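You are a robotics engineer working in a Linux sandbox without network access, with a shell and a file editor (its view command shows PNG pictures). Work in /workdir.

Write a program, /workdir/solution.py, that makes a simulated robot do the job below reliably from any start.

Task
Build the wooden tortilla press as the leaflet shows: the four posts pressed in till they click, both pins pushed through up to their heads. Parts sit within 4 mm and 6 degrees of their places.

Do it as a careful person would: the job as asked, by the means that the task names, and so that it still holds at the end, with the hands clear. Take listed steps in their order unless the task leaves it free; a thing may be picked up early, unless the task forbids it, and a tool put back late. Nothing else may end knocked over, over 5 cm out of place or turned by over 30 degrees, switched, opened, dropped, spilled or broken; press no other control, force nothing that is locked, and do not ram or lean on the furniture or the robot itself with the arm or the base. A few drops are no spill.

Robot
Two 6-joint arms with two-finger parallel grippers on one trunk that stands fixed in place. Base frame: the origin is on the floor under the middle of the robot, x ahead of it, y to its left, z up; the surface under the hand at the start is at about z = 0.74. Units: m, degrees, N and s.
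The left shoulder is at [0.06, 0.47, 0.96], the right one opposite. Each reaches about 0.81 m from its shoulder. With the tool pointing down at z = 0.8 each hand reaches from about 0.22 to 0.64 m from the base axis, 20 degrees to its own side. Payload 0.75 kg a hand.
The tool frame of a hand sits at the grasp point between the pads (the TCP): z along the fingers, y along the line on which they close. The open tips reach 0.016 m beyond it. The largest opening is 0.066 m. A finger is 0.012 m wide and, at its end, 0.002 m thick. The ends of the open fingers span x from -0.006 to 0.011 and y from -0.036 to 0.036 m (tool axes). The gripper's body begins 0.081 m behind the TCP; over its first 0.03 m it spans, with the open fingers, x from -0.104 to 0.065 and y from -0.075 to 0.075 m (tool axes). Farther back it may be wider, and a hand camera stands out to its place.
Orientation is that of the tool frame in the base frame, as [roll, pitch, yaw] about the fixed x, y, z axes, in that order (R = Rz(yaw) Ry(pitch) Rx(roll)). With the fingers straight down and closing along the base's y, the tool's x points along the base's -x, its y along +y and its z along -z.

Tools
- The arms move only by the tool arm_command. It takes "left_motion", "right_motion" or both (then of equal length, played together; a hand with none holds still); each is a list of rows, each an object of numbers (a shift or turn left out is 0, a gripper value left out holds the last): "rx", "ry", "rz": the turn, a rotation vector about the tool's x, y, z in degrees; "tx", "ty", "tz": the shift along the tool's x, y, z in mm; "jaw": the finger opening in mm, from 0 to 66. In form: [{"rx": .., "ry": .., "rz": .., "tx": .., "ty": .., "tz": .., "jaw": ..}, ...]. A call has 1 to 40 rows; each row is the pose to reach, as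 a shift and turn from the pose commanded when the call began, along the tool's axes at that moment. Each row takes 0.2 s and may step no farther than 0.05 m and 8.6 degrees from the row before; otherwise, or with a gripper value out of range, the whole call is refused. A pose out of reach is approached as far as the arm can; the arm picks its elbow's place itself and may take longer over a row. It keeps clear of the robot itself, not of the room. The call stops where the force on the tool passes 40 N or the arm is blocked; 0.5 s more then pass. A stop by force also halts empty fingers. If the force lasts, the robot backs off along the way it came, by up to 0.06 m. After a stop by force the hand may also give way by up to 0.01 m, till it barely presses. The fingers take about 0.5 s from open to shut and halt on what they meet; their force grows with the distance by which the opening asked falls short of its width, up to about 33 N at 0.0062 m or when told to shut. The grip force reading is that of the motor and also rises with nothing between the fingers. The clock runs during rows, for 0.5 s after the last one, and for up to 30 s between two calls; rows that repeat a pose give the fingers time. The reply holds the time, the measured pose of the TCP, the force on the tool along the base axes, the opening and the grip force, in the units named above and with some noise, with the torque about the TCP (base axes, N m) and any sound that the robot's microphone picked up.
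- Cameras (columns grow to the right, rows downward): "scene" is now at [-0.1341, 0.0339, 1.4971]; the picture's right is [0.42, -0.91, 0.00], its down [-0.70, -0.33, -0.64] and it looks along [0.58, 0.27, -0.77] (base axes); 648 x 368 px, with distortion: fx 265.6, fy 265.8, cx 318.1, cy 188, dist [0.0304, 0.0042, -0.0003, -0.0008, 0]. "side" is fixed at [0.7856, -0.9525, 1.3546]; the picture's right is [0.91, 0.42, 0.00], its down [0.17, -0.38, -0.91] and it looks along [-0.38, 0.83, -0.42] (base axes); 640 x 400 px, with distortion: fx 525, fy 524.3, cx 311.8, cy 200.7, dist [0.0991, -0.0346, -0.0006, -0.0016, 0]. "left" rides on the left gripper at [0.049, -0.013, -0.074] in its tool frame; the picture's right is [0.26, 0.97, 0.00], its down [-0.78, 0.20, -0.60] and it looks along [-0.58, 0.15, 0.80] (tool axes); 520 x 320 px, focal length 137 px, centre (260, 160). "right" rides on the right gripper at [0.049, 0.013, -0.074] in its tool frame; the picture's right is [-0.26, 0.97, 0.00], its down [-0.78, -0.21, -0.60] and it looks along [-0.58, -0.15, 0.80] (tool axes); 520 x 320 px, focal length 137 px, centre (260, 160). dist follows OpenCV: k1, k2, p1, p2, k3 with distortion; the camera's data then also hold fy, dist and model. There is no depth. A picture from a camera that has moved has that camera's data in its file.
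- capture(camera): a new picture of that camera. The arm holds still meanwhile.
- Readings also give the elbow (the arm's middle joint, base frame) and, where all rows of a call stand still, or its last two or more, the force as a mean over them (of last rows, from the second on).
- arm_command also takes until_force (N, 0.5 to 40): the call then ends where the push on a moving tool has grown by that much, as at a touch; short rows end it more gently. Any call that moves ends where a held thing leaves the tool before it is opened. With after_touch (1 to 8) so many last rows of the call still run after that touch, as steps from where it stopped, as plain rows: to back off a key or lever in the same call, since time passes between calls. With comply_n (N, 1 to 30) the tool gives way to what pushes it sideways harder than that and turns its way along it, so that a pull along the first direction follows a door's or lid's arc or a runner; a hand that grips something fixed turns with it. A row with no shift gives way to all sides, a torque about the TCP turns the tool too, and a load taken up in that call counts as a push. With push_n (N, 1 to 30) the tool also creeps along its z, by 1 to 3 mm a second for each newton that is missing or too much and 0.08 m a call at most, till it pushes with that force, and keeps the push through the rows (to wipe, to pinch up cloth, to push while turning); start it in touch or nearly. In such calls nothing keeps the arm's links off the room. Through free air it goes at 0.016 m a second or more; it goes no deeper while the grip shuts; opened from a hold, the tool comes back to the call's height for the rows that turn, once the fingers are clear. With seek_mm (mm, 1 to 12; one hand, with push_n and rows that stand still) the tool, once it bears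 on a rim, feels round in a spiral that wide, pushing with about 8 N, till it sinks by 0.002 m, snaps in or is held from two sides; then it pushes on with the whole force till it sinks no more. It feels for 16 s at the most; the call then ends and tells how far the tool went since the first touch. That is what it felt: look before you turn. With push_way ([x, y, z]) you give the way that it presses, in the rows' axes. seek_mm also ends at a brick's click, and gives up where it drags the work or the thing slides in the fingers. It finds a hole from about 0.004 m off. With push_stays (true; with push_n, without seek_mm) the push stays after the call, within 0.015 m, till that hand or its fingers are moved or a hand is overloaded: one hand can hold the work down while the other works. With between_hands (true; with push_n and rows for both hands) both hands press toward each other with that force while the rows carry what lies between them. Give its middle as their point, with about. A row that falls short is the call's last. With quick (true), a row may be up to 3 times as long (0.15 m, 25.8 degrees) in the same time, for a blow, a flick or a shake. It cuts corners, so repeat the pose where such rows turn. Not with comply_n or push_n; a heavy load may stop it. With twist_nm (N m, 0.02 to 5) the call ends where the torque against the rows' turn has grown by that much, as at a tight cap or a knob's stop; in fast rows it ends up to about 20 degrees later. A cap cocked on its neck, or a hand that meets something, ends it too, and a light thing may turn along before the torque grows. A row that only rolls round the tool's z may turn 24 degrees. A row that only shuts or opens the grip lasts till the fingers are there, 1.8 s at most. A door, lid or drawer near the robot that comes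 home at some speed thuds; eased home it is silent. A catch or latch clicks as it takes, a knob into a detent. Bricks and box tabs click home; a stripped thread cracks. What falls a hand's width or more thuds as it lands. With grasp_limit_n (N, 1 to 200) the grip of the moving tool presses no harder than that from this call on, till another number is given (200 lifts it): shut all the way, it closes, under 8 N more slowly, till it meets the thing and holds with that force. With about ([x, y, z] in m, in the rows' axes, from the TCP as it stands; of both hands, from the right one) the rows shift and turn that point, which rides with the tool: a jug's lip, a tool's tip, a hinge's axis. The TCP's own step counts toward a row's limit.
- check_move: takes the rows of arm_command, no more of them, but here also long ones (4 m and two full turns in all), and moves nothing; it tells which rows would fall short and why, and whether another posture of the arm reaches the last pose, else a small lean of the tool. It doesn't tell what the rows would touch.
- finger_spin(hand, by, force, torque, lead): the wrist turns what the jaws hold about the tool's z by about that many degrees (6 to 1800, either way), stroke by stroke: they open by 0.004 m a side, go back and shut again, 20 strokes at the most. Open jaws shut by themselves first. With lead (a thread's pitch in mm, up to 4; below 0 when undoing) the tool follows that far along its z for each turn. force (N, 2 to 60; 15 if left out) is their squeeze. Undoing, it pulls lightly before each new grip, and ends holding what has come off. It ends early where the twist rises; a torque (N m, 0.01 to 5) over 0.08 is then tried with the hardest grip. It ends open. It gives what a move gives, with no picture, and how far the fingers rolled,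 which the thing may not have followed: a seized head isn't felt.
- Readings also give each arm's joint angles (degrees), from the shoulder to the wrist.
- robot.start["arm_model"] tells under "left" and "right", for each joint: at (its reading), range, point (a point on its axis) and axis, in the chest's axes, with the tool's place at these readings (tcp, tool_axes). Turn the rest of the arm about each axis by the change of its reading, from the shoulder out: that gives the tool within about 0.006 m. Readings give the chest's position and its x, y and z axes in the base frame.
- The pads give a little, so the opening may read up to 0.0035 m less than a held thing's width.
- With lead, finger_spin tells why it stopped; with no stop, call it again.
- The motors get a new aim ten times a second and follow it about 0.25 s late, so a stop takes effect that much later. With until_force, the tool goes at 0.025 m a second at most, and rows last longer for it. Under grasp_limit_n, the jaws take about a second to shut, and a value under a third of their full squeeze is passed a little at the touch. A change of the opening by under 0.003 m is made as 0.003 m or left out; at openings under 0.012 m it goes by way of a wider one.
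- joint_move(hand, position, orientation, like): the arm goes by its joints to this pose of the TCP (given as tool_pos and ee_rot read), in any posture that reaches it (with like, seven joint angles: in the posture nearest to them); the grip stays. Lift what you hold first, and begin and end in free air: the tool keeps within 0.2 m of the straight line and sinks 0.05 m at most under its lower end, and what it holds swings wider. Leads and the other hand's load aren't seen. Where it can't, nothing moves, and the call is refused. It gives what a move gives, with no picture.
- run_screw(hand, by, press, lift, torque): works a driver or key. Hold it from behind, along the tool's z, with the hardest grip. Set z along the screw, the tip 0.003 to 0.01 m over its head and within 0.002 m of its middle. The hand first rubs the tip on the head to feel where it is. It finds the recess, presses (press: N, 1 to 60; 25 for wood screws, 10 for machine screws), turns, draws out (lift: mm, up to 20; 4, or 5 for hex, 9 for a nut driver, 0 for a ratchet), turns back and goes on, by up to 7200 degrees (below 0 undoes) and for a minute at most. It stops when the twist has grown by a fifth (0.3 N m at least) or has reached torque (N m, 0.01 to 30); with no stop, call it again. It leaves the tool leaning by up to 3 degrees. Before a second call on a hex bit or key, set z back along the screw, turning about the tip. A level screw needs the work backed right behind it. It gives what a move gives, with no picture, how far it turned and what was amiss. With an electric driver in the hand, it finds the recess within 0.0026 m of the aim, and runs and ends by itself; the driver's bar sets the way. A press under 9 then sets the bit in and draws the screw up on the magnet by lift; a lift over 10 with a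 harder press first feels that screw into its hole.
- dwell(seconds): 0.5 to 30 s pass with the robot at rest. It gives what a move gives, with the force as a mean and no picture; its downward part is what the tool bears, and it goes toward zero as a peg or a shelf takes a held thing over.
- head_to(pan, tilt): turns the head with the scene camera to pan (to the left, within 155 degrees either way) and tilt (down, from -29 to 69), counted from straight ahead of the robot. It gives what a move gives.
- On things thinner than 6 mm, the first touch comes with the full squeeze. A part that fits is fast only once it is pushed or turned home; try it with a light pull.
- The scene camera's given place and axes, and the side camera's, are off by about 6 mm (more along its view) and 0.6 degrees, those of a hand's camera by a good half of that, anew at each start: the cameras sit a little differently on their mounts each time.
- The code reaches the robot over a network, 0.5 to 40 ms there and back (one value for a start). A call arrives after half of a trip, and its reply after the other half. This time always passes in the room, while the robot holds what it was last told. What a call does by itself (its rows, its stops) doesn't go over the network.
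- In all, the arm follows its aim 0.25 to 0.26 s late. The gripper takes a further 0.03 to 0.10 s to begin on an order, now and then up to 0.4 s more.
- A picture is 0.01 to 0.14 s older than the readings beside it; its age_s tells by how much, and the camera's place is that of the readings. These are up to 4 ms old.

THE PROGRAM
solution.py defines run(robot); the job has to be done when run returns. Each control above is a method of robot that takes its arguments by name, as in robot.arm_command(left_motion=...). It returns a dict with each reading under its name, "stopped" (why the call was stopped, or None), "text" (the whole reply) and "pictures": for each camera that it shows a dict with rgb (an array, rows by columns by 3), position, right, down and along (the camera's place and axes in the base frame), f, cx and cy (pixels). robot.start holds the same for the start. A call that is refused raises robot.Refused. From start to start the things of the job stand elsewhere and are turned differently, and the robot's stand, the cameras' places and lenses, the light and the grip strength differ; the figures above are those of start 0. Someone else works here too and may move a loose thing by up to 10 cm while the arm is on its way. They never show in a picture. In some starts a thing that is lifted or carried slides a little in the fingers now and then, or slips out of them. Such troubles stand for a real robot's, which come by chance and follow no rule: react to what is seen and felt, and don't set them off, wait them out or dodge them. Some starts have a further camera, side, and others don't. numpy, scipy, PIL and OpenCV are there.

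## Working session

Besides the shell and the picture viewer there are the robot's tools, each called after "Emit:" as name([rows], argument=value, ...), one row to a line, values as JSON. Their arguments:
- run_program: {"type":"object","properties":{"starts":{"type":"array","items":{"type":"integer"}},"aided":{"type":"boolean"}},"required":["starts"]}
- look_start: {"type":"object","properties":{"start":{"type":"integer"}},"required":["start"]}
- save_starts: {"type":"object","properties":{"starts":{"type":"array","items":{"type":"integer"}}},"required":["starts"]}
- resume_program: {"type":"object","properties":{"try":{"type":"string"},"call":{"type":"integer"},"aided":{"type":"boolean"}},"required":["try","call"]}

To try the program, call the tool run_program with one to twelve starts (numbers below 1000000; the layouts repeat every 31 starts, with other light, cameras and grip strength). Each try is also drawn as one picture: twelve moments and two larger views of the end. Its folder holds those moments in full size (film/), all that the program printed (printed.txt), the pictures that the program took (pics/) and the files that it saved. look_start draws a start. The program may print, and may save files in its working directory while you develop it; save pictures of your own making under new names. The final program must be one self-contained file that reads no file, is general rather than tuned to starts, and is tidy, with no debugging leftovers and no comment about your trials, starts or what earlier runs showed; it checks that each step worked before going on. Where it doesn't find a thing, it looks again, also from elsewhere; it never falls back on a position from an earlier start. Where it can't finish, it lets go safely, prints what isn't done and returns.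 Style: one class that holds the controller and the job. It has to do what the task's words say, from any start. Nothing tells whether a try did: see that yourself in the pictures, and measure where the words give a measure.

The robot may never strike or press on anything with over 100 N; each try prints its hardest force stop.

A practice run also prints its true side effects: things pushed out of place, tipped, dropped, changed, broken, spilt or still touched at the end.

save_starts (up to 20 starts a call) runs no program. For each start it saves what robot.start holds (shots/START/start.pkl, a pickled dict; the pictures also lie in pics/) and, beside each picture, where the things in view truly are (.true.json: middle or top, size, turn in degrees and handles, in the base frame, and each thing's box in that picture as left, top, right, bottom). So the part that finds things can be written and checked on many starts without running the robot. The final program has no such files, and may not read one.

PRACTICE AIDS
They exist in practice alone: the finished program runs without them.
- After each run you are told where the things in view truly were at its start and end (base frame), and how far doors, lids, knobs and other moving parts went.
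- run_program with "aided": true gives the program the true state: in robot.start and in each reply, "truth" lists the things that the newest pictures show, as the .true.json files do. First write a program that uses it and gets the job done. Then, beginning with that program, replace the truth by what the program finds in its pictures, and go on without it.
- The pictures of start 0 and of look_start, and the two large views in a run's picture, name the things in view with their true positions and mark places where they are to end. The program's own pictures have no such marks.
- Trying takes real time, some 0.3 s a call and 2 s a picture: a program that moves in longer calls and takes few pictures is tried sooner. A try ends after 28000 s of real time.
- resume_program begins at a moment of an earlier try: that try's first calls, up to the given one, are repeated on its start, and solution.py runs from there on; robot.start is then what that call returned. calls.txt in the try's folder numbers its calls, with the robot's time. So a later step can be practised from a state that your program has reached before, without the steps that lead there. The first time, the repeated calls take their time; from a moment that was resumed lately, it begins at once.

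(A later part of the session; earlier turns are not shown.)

View /workdir/tmp/m1.png

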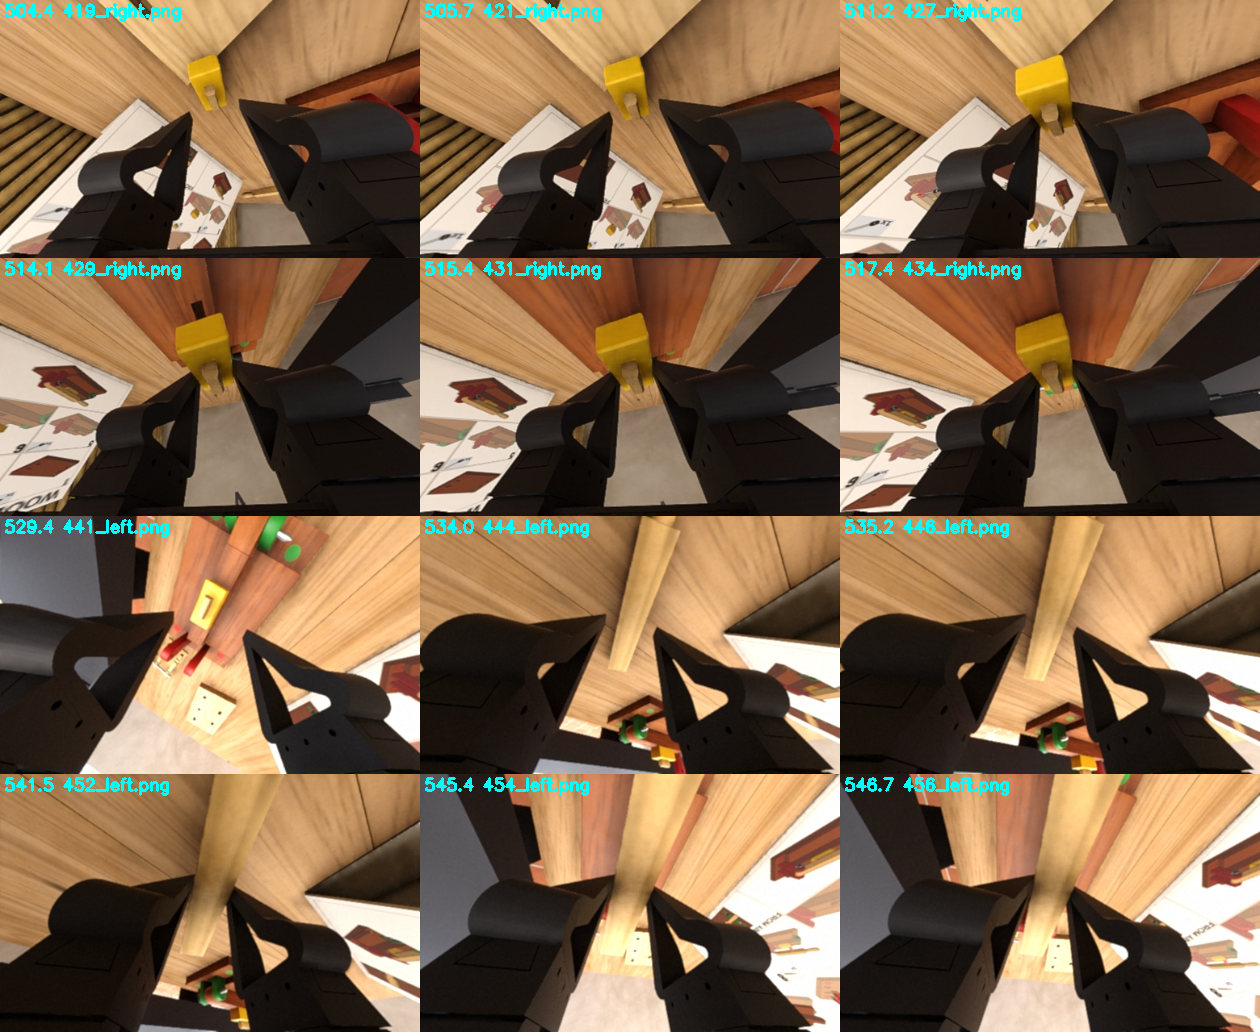

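View /workdir/tmp/m.png

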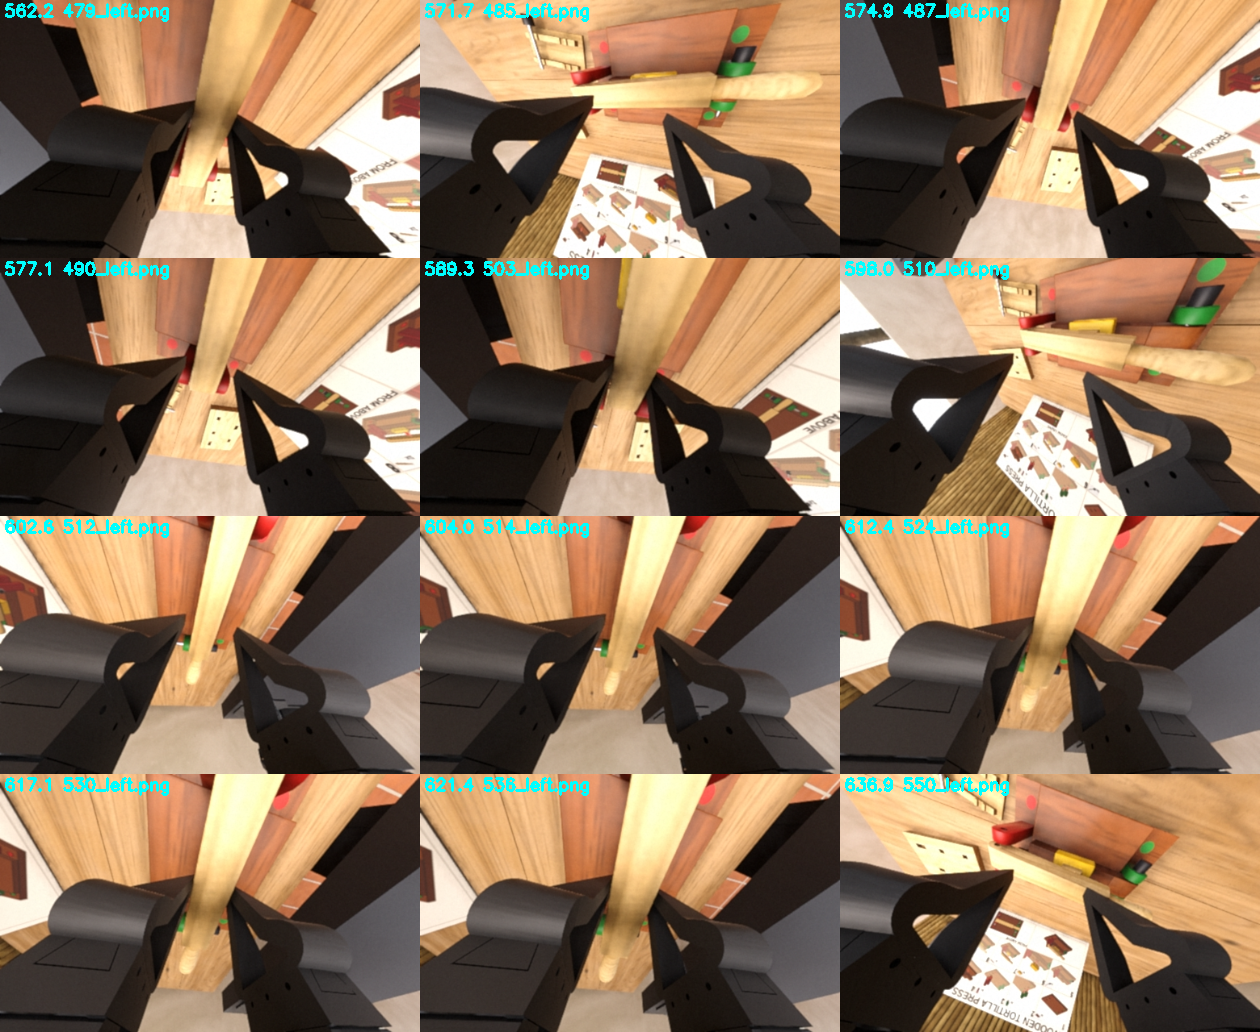

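```bash
cd /workdir && ls && md5sum solution.py && wc -l src/*.py
```

```text
dev
keep
mk
mkdev
pics
py
runs
shots
solution.py
src
start0
tmp
e694f515c9531c4ebf75e0c17fedd59a  solution.py
   278 src/a_geom.py
   229 src/b_shapes.py
    30 src/bb_steps.py
   206 src/c_vision.py
   184 src/cc_detect.py
   287 src/d_sense.py
   211 src/e_find.py
   189 src/f_move.py
   140 src/g_plan.py
   174 src/h_hands.py
   127 src/hh_drag.py
   297 src/i_fit.py
   101 src/j_job.py
  2453 total
```

```bash
cd /workdir && cat src/b_shapes.py && cat src/bb_steps.py
```

```text
PAD = np.array([(x, 0, z) for z in range(-7, 16, 2) for x in range(-5, 14, 2)
                if -1 - 0.18 * (16 - z) <= x <= 9 + 0.22 * (16 - z)]) * MM
TIP, WIDEST = np.array([4, 0, 16]) * MM, 66 * MM


def make_grips(axis, width, face, points, angles=range(0, 360, 15)):
    """Tool poses that close along the axis at these points of a face, each with its width and its weakness."""
    low, high = (np.reshape(face, (3, 2)) * MM).T
    grips = []
    for point in np.array(points) * MM:
        for angle in angles:
            approach = turn(axis, angle)[:3, :3] @ (-Y if axis[2] else -Z)
            for depth in (4 * MM, 10 * MM):
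                for way in (1, -1):
                    pose = frame(way * axis, approach, point + depth * approach) @ shift(-TIP)
                    pad = apply(pose, PAD)
                    area = ((pad >= low) & (pad <= high)).all(1).sum() * 4
                    if area >= 48:
                        grips.append((pose, width * MM, 90 / area))
    return grips


def make_shape(parts, bounds, grips=(), symmetry=(Z, 1), lead=(0, 0, 0), centre=(0, 0, 0), mass=0.0,
               blur=(0.25, 0.2), lies=((X, 0),), wobble=(0.3, 0.2), hole=None):
    """A kind of thing. Its lead is the point that has to find its place; its centre is that of its mass; its blur is
    how far off it may seem to be; it lies turned in one of the given ways, to within its wobble."""
    blocks = make_blocks(*bounds)
    shape = Record(model=make_model(*parts), blocks=blocks, mass=mass, blur=spread(*blur), wobble=wobble, hole=hole,
                   symmetries=turn(symmetry[0], np.arange(symmetry[1]) * 360 / symmetry[1]),
                   lead=np.array(lead) * MM, centre=np.array(centre) * MM)
    shape.holders = ("base", "board", "plate", "rest") if 0 < mass < 0.2 else ()
    shape.surface, shape.skin = surface(shape.model), skin(blocks, 14 * MM if grips else 40 * MM)
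    shape.lies = np.array([turn(*way) @ shift(-shape.model.middle) for way in lies])
    shape.lies[:, 2, 3] -= apply(shape.lies, shape.model.corners)[..., 2].min(1)
    if grips:
        poses, widths, weakness = map(np.array, zip(*grips))
        leverage = norm(apply(poses, PAD).mean(1) - shape.centre, axis=1) * mass * 250
        shape.grips = (shape.symmetries[:, None] @ poses).reshape(-1, 4, 4)
        shape.widths, shape.weakness = (np.tile(a, symmetry[1]) for a in (widths, weakness + leverage))
    return shape


def make_post(hole, tenon, colour, holds):
    points = [(0, 0, z) for z in holds]
    return make_shape(
        [(along_y(arc(0, hole, 14.7, 0, 180, 8) + [(-14.7, 0), (14.7, 0)], -7.15, 7.15), colour),
         (box(-tenon, tenon, -4.2, 4.2, -16, 0.5), "pine"),
         (along_y(arc(0, hole, 4, pieces=12), -7.18, 7.18), colour + "_hole")],
        [(-15, 15, -7.3, 7.3, 0, hole + 8), (-10, 10, -7.3, 7.3, hole, hole + 15), (-tenon, tenon, -4.2, 4.2, -16, 0)],
        make_grips(X, 30, (-1, 1, -6.5, 6.5, 0, hole + 2), points)
        + make_grips(Y, 14.6, (-14, 14, -1, 1, 0, hole + 12), points + [(0, 0, hole + 2)]),
        (Z, 2), lead=(0, 0, -16), centre=(0, 0, hole / 2 + 3), mass=0.0004 * hole, lies=((X, 90), (Y, 90), (X, 0)),
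        wobble=(0.4, 0.7), hole=hole * MM)


HINGE, POST_Y, POST_HALF = 101.7, 23.5, 7.3
LOW_HOLE, HIGH_HOLE, RIB_TOP = 31, 80, 46
SHAPES = {
    "base": make_shape(
        [(box(-130, 130, -85, 85, -22, 0), "brown")]
        + [(box(x - half, x + half, y - 4.6, y + 4.6, -1, 0.03), "hole")
           for x, half in ((-HINGE, 7.25), (HINGE, 10.6)) for y in (-POST_Y, POST_Y)]
        + [([(u, v, z) for u, v in arc(x, y, 9) for z in (-1, 0.03)], colour)
           for x, colour in ((-HINGE, "green_dot"), (HINGE, "red_dot")) for y in (-60, 60)],
        [(-130, 130, -85, 85, -22, 0)]),
    "plate": make_shape(
        [(box(-85, 85, -85, 85, 0, 15.5), "brown"),
         (along_y(arc(-HINGE, LOW_HOLE, 14.7, 90, 270, 8) + [(78, 15), (78, 45.7)], -15, 15), "brown"),
         (box(-15.2, 15.2, -5.1, 5.1, 45, 45.73), "hole"),
         (along_y(arc(-HINGE, LOW_HOLE, 4.3, pieces=12), -15.03, 15.03), "hole")],
        [(-85, 85, -85, 85, 0, 16), (-117, 78, -15, 15, 16, RIB_TOP)],
        make_grips(Y, 30, (-100, 76, -1, 1, 16, RIB_TOP), [(x, 0, 31) for x in (-15, -6, 3)], range(-45, 46, 15)),
        lead=(-HINGE, 0, LOW_HOLE), centre=(-6, 0, 15), mass=0.4),
    "short post": make_post(LOW_HOLE, 7.1, "green", (7, 16, 24)),
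    "tall post": make_post(HIGH_HOLE, 10.6, "red", (9, 25, 42, 58, 72)),
    "block": make_shape(
        [(box(-29.75, 29.75, -14.75, 14.75, 0.25, 21.75), "yellow"),
         (box(-14.5, 14.5, -4.5, 4.5, -12, 0.5), "pine")],
        [(-30, 30, -15, 15, 0, 22), (-14.5, 14.5, -4.5, 4.5, -12, 0)],
        make_grips(Y, 30, (-29, 29, -1, 1, 1, 21), [(x, 0, 12) for x in (-20, -10, 0, 10, 20)])
        + make_grips(Z, 22, (-29, 29, -14, 14, 10, 12), [(x, 0, 11) for x in (-25, 25)])
        + make_grips(X, 60, (-1, 1, -14, 14, 1, 21), [(0, 0, 12)]),
        (Z, 2), lead=(0, 0, -12), centre=(0, 0, 10), mass=0.03,
        lies=((X, 0), (X, 90), (X, 180), (X, 49), (X, 20), (Y, 20), (Y, 38), (Y, 90)), wobble=(1, 2)),
    "lever": make_shape(
        [(along_y(arc(0, 0, 12, -90, 90, 8) + [(-161, 12), (-161, -12)], -15, 15), "beech"),
         ([(x, u, v) for x, r in ((-160, 8.6), (-215, 11.8), (-226, 11), (-232, 7), (-234, 3))
           for u, v in arc(0, 0, r)], "beech"),
         (along_y(arc(0, 0, 4.3, pieces=12), -15.03, 15.03), "pine_hole")],
        [(-161, 12, -15, 15, -12, 12), (-234, -161, -12, 12, -12, 12)],
        make_grips(Y, 30, (-160, 5, -1, 1, -11, 11), [(-x, 0, 0) for x in range(30, 151, 20)], range(-60, 61, 15))
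        + make_grips(Z, 24, (-160, 5, -14, 14, -1, 1), [(-x, 0, 0) for x in (50, 100, 150)], range(-45, 46, 15)),
        (X, 2), centre=(-98, 0, 0), mass=0.1, lies=((X, 0), (X, 90))),
    "pin": make_shape(
        [(along_y(arc(0, 0, 9.2), -15.7, 0), "black"),
         (along_y(arc(0, 0, 3.9), -1, 70) + along_y(arc(0, 0, 1.8), 77, 78), "steel")],
        [(-8.5, 8.5, -16, 0, -8.5, 8.5), (-3.7, 3.7, 0, 78, -3.7, 3.7)],
        make_grips(X, 18.5, (-1, 1, -16, 0, -4, 4), [(0, -8, 0), (0, -11, 0)], range(-60, 61, 15))
        + make_grips(X, 7.8, (-1, 1, 0, 69, -3, 3), [(0, y, 0) for y in (14, 27, 36, 45, 58)], range(-45, 46, 15)),
        (Y, 24), lead=(0, 78, 0), centre=(0, 27, 0), mass=0.035, blur=(0.6, 1.0), lies=((X, 0), (X, -4)),
        wobble=(1, 1)),
    "board": make_shape(
        [(box(-110, 110, -60, 60, -20, 0), "pine")]
        + [(box(x - half, x + half, y - 5.3, y + 5.3, -1, 0.03), "pine_hole")
           for x, y, half in ((-75, -30, 7.6), (0, -30, 7.6), (70, -30, 15.7), (-40, 35, 11.1), (40, 35, 11.1))],
        [(-110, 110, -60, 60, -20, 0)]),
    "rest": make_shape(
        [(box(-70, 70, -35, 35, 0, 5), "beech")]
        + [(box(-60, 60, y - 4.8, y + 4.8, 4, 18), "beech") for y in (-20, 25)],
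        [(-70, 70, -35, 35, 0, 5)] + [(-60, 60, y - 4.8, y + 4.8, 0, 25) for y in (-20, 25)]),
    "leaflet": make_shape(
        [([(x, y, z) for x in (-210, 210) for y, z in ((-96, 0), (-94, 0), (50, 265), (52, 264))], "paper")],
        [(-210, 210, -96 + 0.54 * z, 96, 0, z + 30) for z in range(0, 265, 30)], blur=(3, 1), wobble=(2, 1)),
}

PLATFORM = (-250, 170, -650, 650, 783, 833)
PLATFORM_MODEL, PLATFORM_BLOCKS = make_model((box(*PLATFORM), "robot")), make_blocks(PLATFORM)

# A finger's sections as z, least x, greatest x and thickness; the gripper's body; both in the tool's frame.
FINGER = ((15.85, -1.05, 8.9, 0.15), (-15, -6.6, 15.8, 11.7))
FINGER_ROOM = ((16, -2, 10, 2), (0, -6, 12.5, 8), (-15, -12, 16, 14), (-30, -20, 21, 21), (-50, -28, 32, 24),
               (-78, -21, 25, 22))
BODY = ((-33, 25, -75, 75, -105, -77), (25, 62, -20, 20, -92, -72), (-104, -30, -24, 24, -130, -90),
        (-35, 35, -35, 35, -230, -105))


def finger_corners(sections, way):
    return [(x, way * y, z) for z, x0, x1, thick in sections for x in (x0, x1) for y in (0, thick)]


def finger_skin():
    heights = np.r_[16:-8:-3, -8:-79:-7]
    sections = [np.interp(-heights, *(np.array(FINGER_ROOM)[:, [0, i]] * [-1, 1]).T) for i in (1, 2, 3)]
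    return np.array([(x, y, z) for z, x0, x1, thick in zip(heights, *sections)
                     for x in np.linspace(x0, x1, 4) for y in (0, thick)]) * MM


FINGERTIP_MODELS = [make_model((finger_corners(FINGER, way), "robot"), creases=False) for way in (1, -1)]
KNUCKLE_MODELS = [make_model((finger_corners(((-14, -7.5, 16, 12), (-34, -13, 26, 22), (-44, -17, 32, 24),
                                              (-54, -21, 32, 24), (-78, -21, 25, 24)), way), "robot"))
                  for way in (1, -1)]
BODY_MODEL = make_model(*[(box(*bounds), "robot") for bounds in BODY])
LIMB_BOUNDS = (-30, 30, -35, 35, -30, 330)
LIMB_MODEL, LIMB_BLOCKS = make_model((box(*LIMB_BOUNDS), "robot")), make_blocks(LIMB_BOUNDS)
BODY_BLOCKS = make_blocks(*BODY)
FINGER_BLOCKS = [make_blocks(*[(lower[1], lower[2], *sorted((0, way * lower[3])), lower[0], upper[0])
                               for upper, lower in zip(FINGER_ROOM, FINGER_ROOM[1:])]) for way in (1, -1)]
FINGER_SKIN, BODY_SKIN = finger_skin(), skin(BODY_BLOCKS, 30 * MM)
SKIN_MARGIN = np.clip(-0.08 * np.r_[FINGER_SKIN[:, 2], FINGER_SKIN[:, 2], BODY_SKIN[:, 2]] - 0.002, 0, 0.01)


def gripper_skin(opening):
    """Points on the gripper for the given opening(s)."""
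    finger = FINGER_SKIN + np.multiply.outer(opening, Y / 2)[..., None, :]
    body = np.broadcast_to(BODY_SKIN, finger.shape[:-2] + BODY_SKIN.shape)
    return np.concatenate([finger, finger * [1, -1, 1], body], -2)


def hidden(points):
    """How far points, given in the tool's frame, are beyond the view of its camera or behind the fingers."""
    bearing = np.degrees(np.arctan2(points[..., 0] - 0.0487, points[..., 2] + 0.0742))
    return np.clip((bearing - 5) / 12, 0, 1) + np.clip((-27 - bearing) / 8, 0, 1)


def make_nudges():
    """Tool poses, in a pin's frame, in which the shut fingers touch the end of its head."""
    roll, lean, spin = combinations(range(0, 360, 15), range(-45, 46, 15), range(0, 360, 30))
    tools = turn(Y, roll) @ shift(0, 0, 1 * MM) @ turn(X, 180 + lean) @ turn(Z, spin) @ shift(-TIP)
    outlines = [[(x, way * thick, z) for x in np.linspace(x0, x1, 5) for way in (1, -1)] for z, x0, x1, thick in FINGER]
    points = apply(tools, np.linspace(*outlines, 32).reshape(-1, 3) * MM)
    foremost = np.where(norm(points[..., ::2], axis=2) < 9 * MM, points[..., 1], -1).max(1)
    return shift(np.outer(-15.7 * MM - foremost, Y)) @ tools


def gripper_blocks(opening):
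    return (BODY_BLOCKS + placed(shift(0, opening / 2, 0), FINGER_BLOCKS[0])
            + placed(shift(0, -opening / 2, 0), FINGER_BLOCKS[1]))


def make_field(blocks, bounds, cell):
    """A quick way to the distance of points from boxes."""
    low, high = np.reshape(bounds, (3, 2)).T * MM
    axes = [np.arange(a, b, cell) for a, b in zip(low, high)]
    table = distances(np.stack(np.meshgrid(*axes, indexing="ij"), -1), blocks, 0.012)
    return lambda *point: table[tuple(((point[i] - np.float32(low[i] - cell / 2)) / np.float32(cell)).astype(np.int32)
                                      .clip(0, len(axes[i]) - 1) for i in range(3))]


SWEPT_FINGER = make_field(FINGER_BLOCKS[0] + placed(shift(0, 0.004, 0), FINGER_BLOCKS[0])
                          + placed(shift(0, 0.008, 0), FINGER_BLOCKS[0]), (-44, 48, -14, 48, -94, 31), MM)
NUDGES = make_nudges()
SOLID_BODY = make_field(BODY_BLOCKS, (-120, 80, 0, 92, -250, -55), 3 * MM)


def standoff(shape, grip):
    """How far the tool is drawn back from a grip for its fingertips to be clear of the part."""
    points = apply(inverse(grip), shape.skin) - TIP
    return max(0.03, 0.007 - points[np.abs(points[:, 0]) < 0.012, 2].min(initial=0))


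def handovers(shape, grip, width):
    """What it costs to hand the part over from this grip to each of the shape's grips."""
    relative = (inverse(grip) @ shape.grips).astype(np.float32)
    apart = np.degrees(np.arccos(relative[:, 2, 2].clip(-1, 1)))
    gap = np.where(apart > 55, shape.leeway, 0)
    finger = FINGER_SKIN + 0.008 * Y * (FINGER_SKIN[:, 1:2] > 0)
    for taken in np.unique(shape.widths):
        points = np.vstack([(finger + Y * taken / 2) * [1, way, 1] for way in (1, -1)] + [BODY_SKIN])
        for thin in (23, 1):
            rows = np.flatnonzero((shape.widths == taken) & (gap > 2.5 * MM))
            some = np.c_[points, np.ones(len(points))][::thin].T.astype(np.float32)
            x, y, z = (relative[rows, i] @ some for i in range(3))
            y = np.abs(y)
            room = np.minimum(SWEPT_FINGER(x, y - np.float32(width / 2), z), SOLID_BODY(x, y, z) - 0.003)
            gap[rows] = np.minimum(gap[rows], room.min(1))
    cost = 2 + ((apart - 105) / 50) ** 2 + 4 * np.maximum(1 - gap / 0.009, 0) ** 2
    return np.where(gap > 2.5 * MM, cost, np.inf).astype(np.float32)


def handover_table(shape):
    """The handovers from each grip, without its like ones. A heavy part is not handed over."""
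    if not hasattr(shape, "table"):
        own = len(shape.grips) // len(shape.symmetries)
        points = apply(shape.grips[:own], gripper_skin(np.minimum(shape.widths[:own] + 0.016, WIDEST)))
        leeway = 2 * (distances(points, shape.blocks) - SKIN_MARGIN).min(1) * (shape.mass < 0.2)
        shape.leeway = np.tile(leeway, len(shape.symmetries))
        shape.table = np.array([handovers(shape, *grip) for grip in zip(shape.grips[:own], shape.widths)])
    return shape.table


def make_step(name, kind, place, way, hover, rim, tilt, sight, host="base", short=0, probe=1.3, tolerance=2.0,
              joins=None):
    """A part's place on its host and the way it goes in; from how far off it starts and where its lead meets the
    rim; how well a tilted hand does for it and how much it matters to see its lead; by how much it is first left
    short of its place; how far aside it is tried, and how far aside it may end; what it joins to the posts. With
    less to go than lodged, it stays in when it is let go."""
    place = shift(np.array(place) * MM)
    return Record(name=name, kind=kind, host=host, place=place, entered=shift(-way * short * MM) @ place, way=way,
                  hover=hover * MM, rim=rim * MM, tilt=tilt, sight=sight, short=short * MM, probe=probe * MM,
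                  tolerance=tolerance * MM, joins=joins, slot=kind not in ("plate", "lever"), clicks="post" in kind,
                  lodged=(short + 6 if short else rim - 5) * MM)


def pin_step(joins, x, z):
    return make_step(f"pin of the {joins}", "pin", (x, -POST_Y - POST_HALF, z), Y, 45, 26, 45, 0, short=52, probe=2.8,
                     joins=joins)


STEPS = (
    [make_step(f"{colour} post {n + 1}", kind, (x, y, 0), -Z, 45, 16, 25, 1.5)
     for colour, kind, x in (("green", "short post", -HINGE), ("red", "tall post", HINGE))
     for n, y in enumerate((-POST_Y, POST_Y))]
    + [make_step("top plate", "plate", (0, 0, 0), -Z, 110, 30, 40, 0, tolerance=2.5),
       pin_step("plate", -HINGE, LOW_HOLE),
       make_step("pressure block", "block", (0, 0, RIB_TOP), -Z, 45, 12, 35, 1, host="plate", tolerance=3),
       make_step("lever", "lever", (HINGE, 0, HIGH_HOLE), -Z, 55, 27, 40, 0),
       pin_step("lever", HINGE, HIGH_HOLE)])
NEAR_POST, FAR_POST = 68 * MM, 20 * MM  # what a pin has left to go once it is well into the one post, and the other
```

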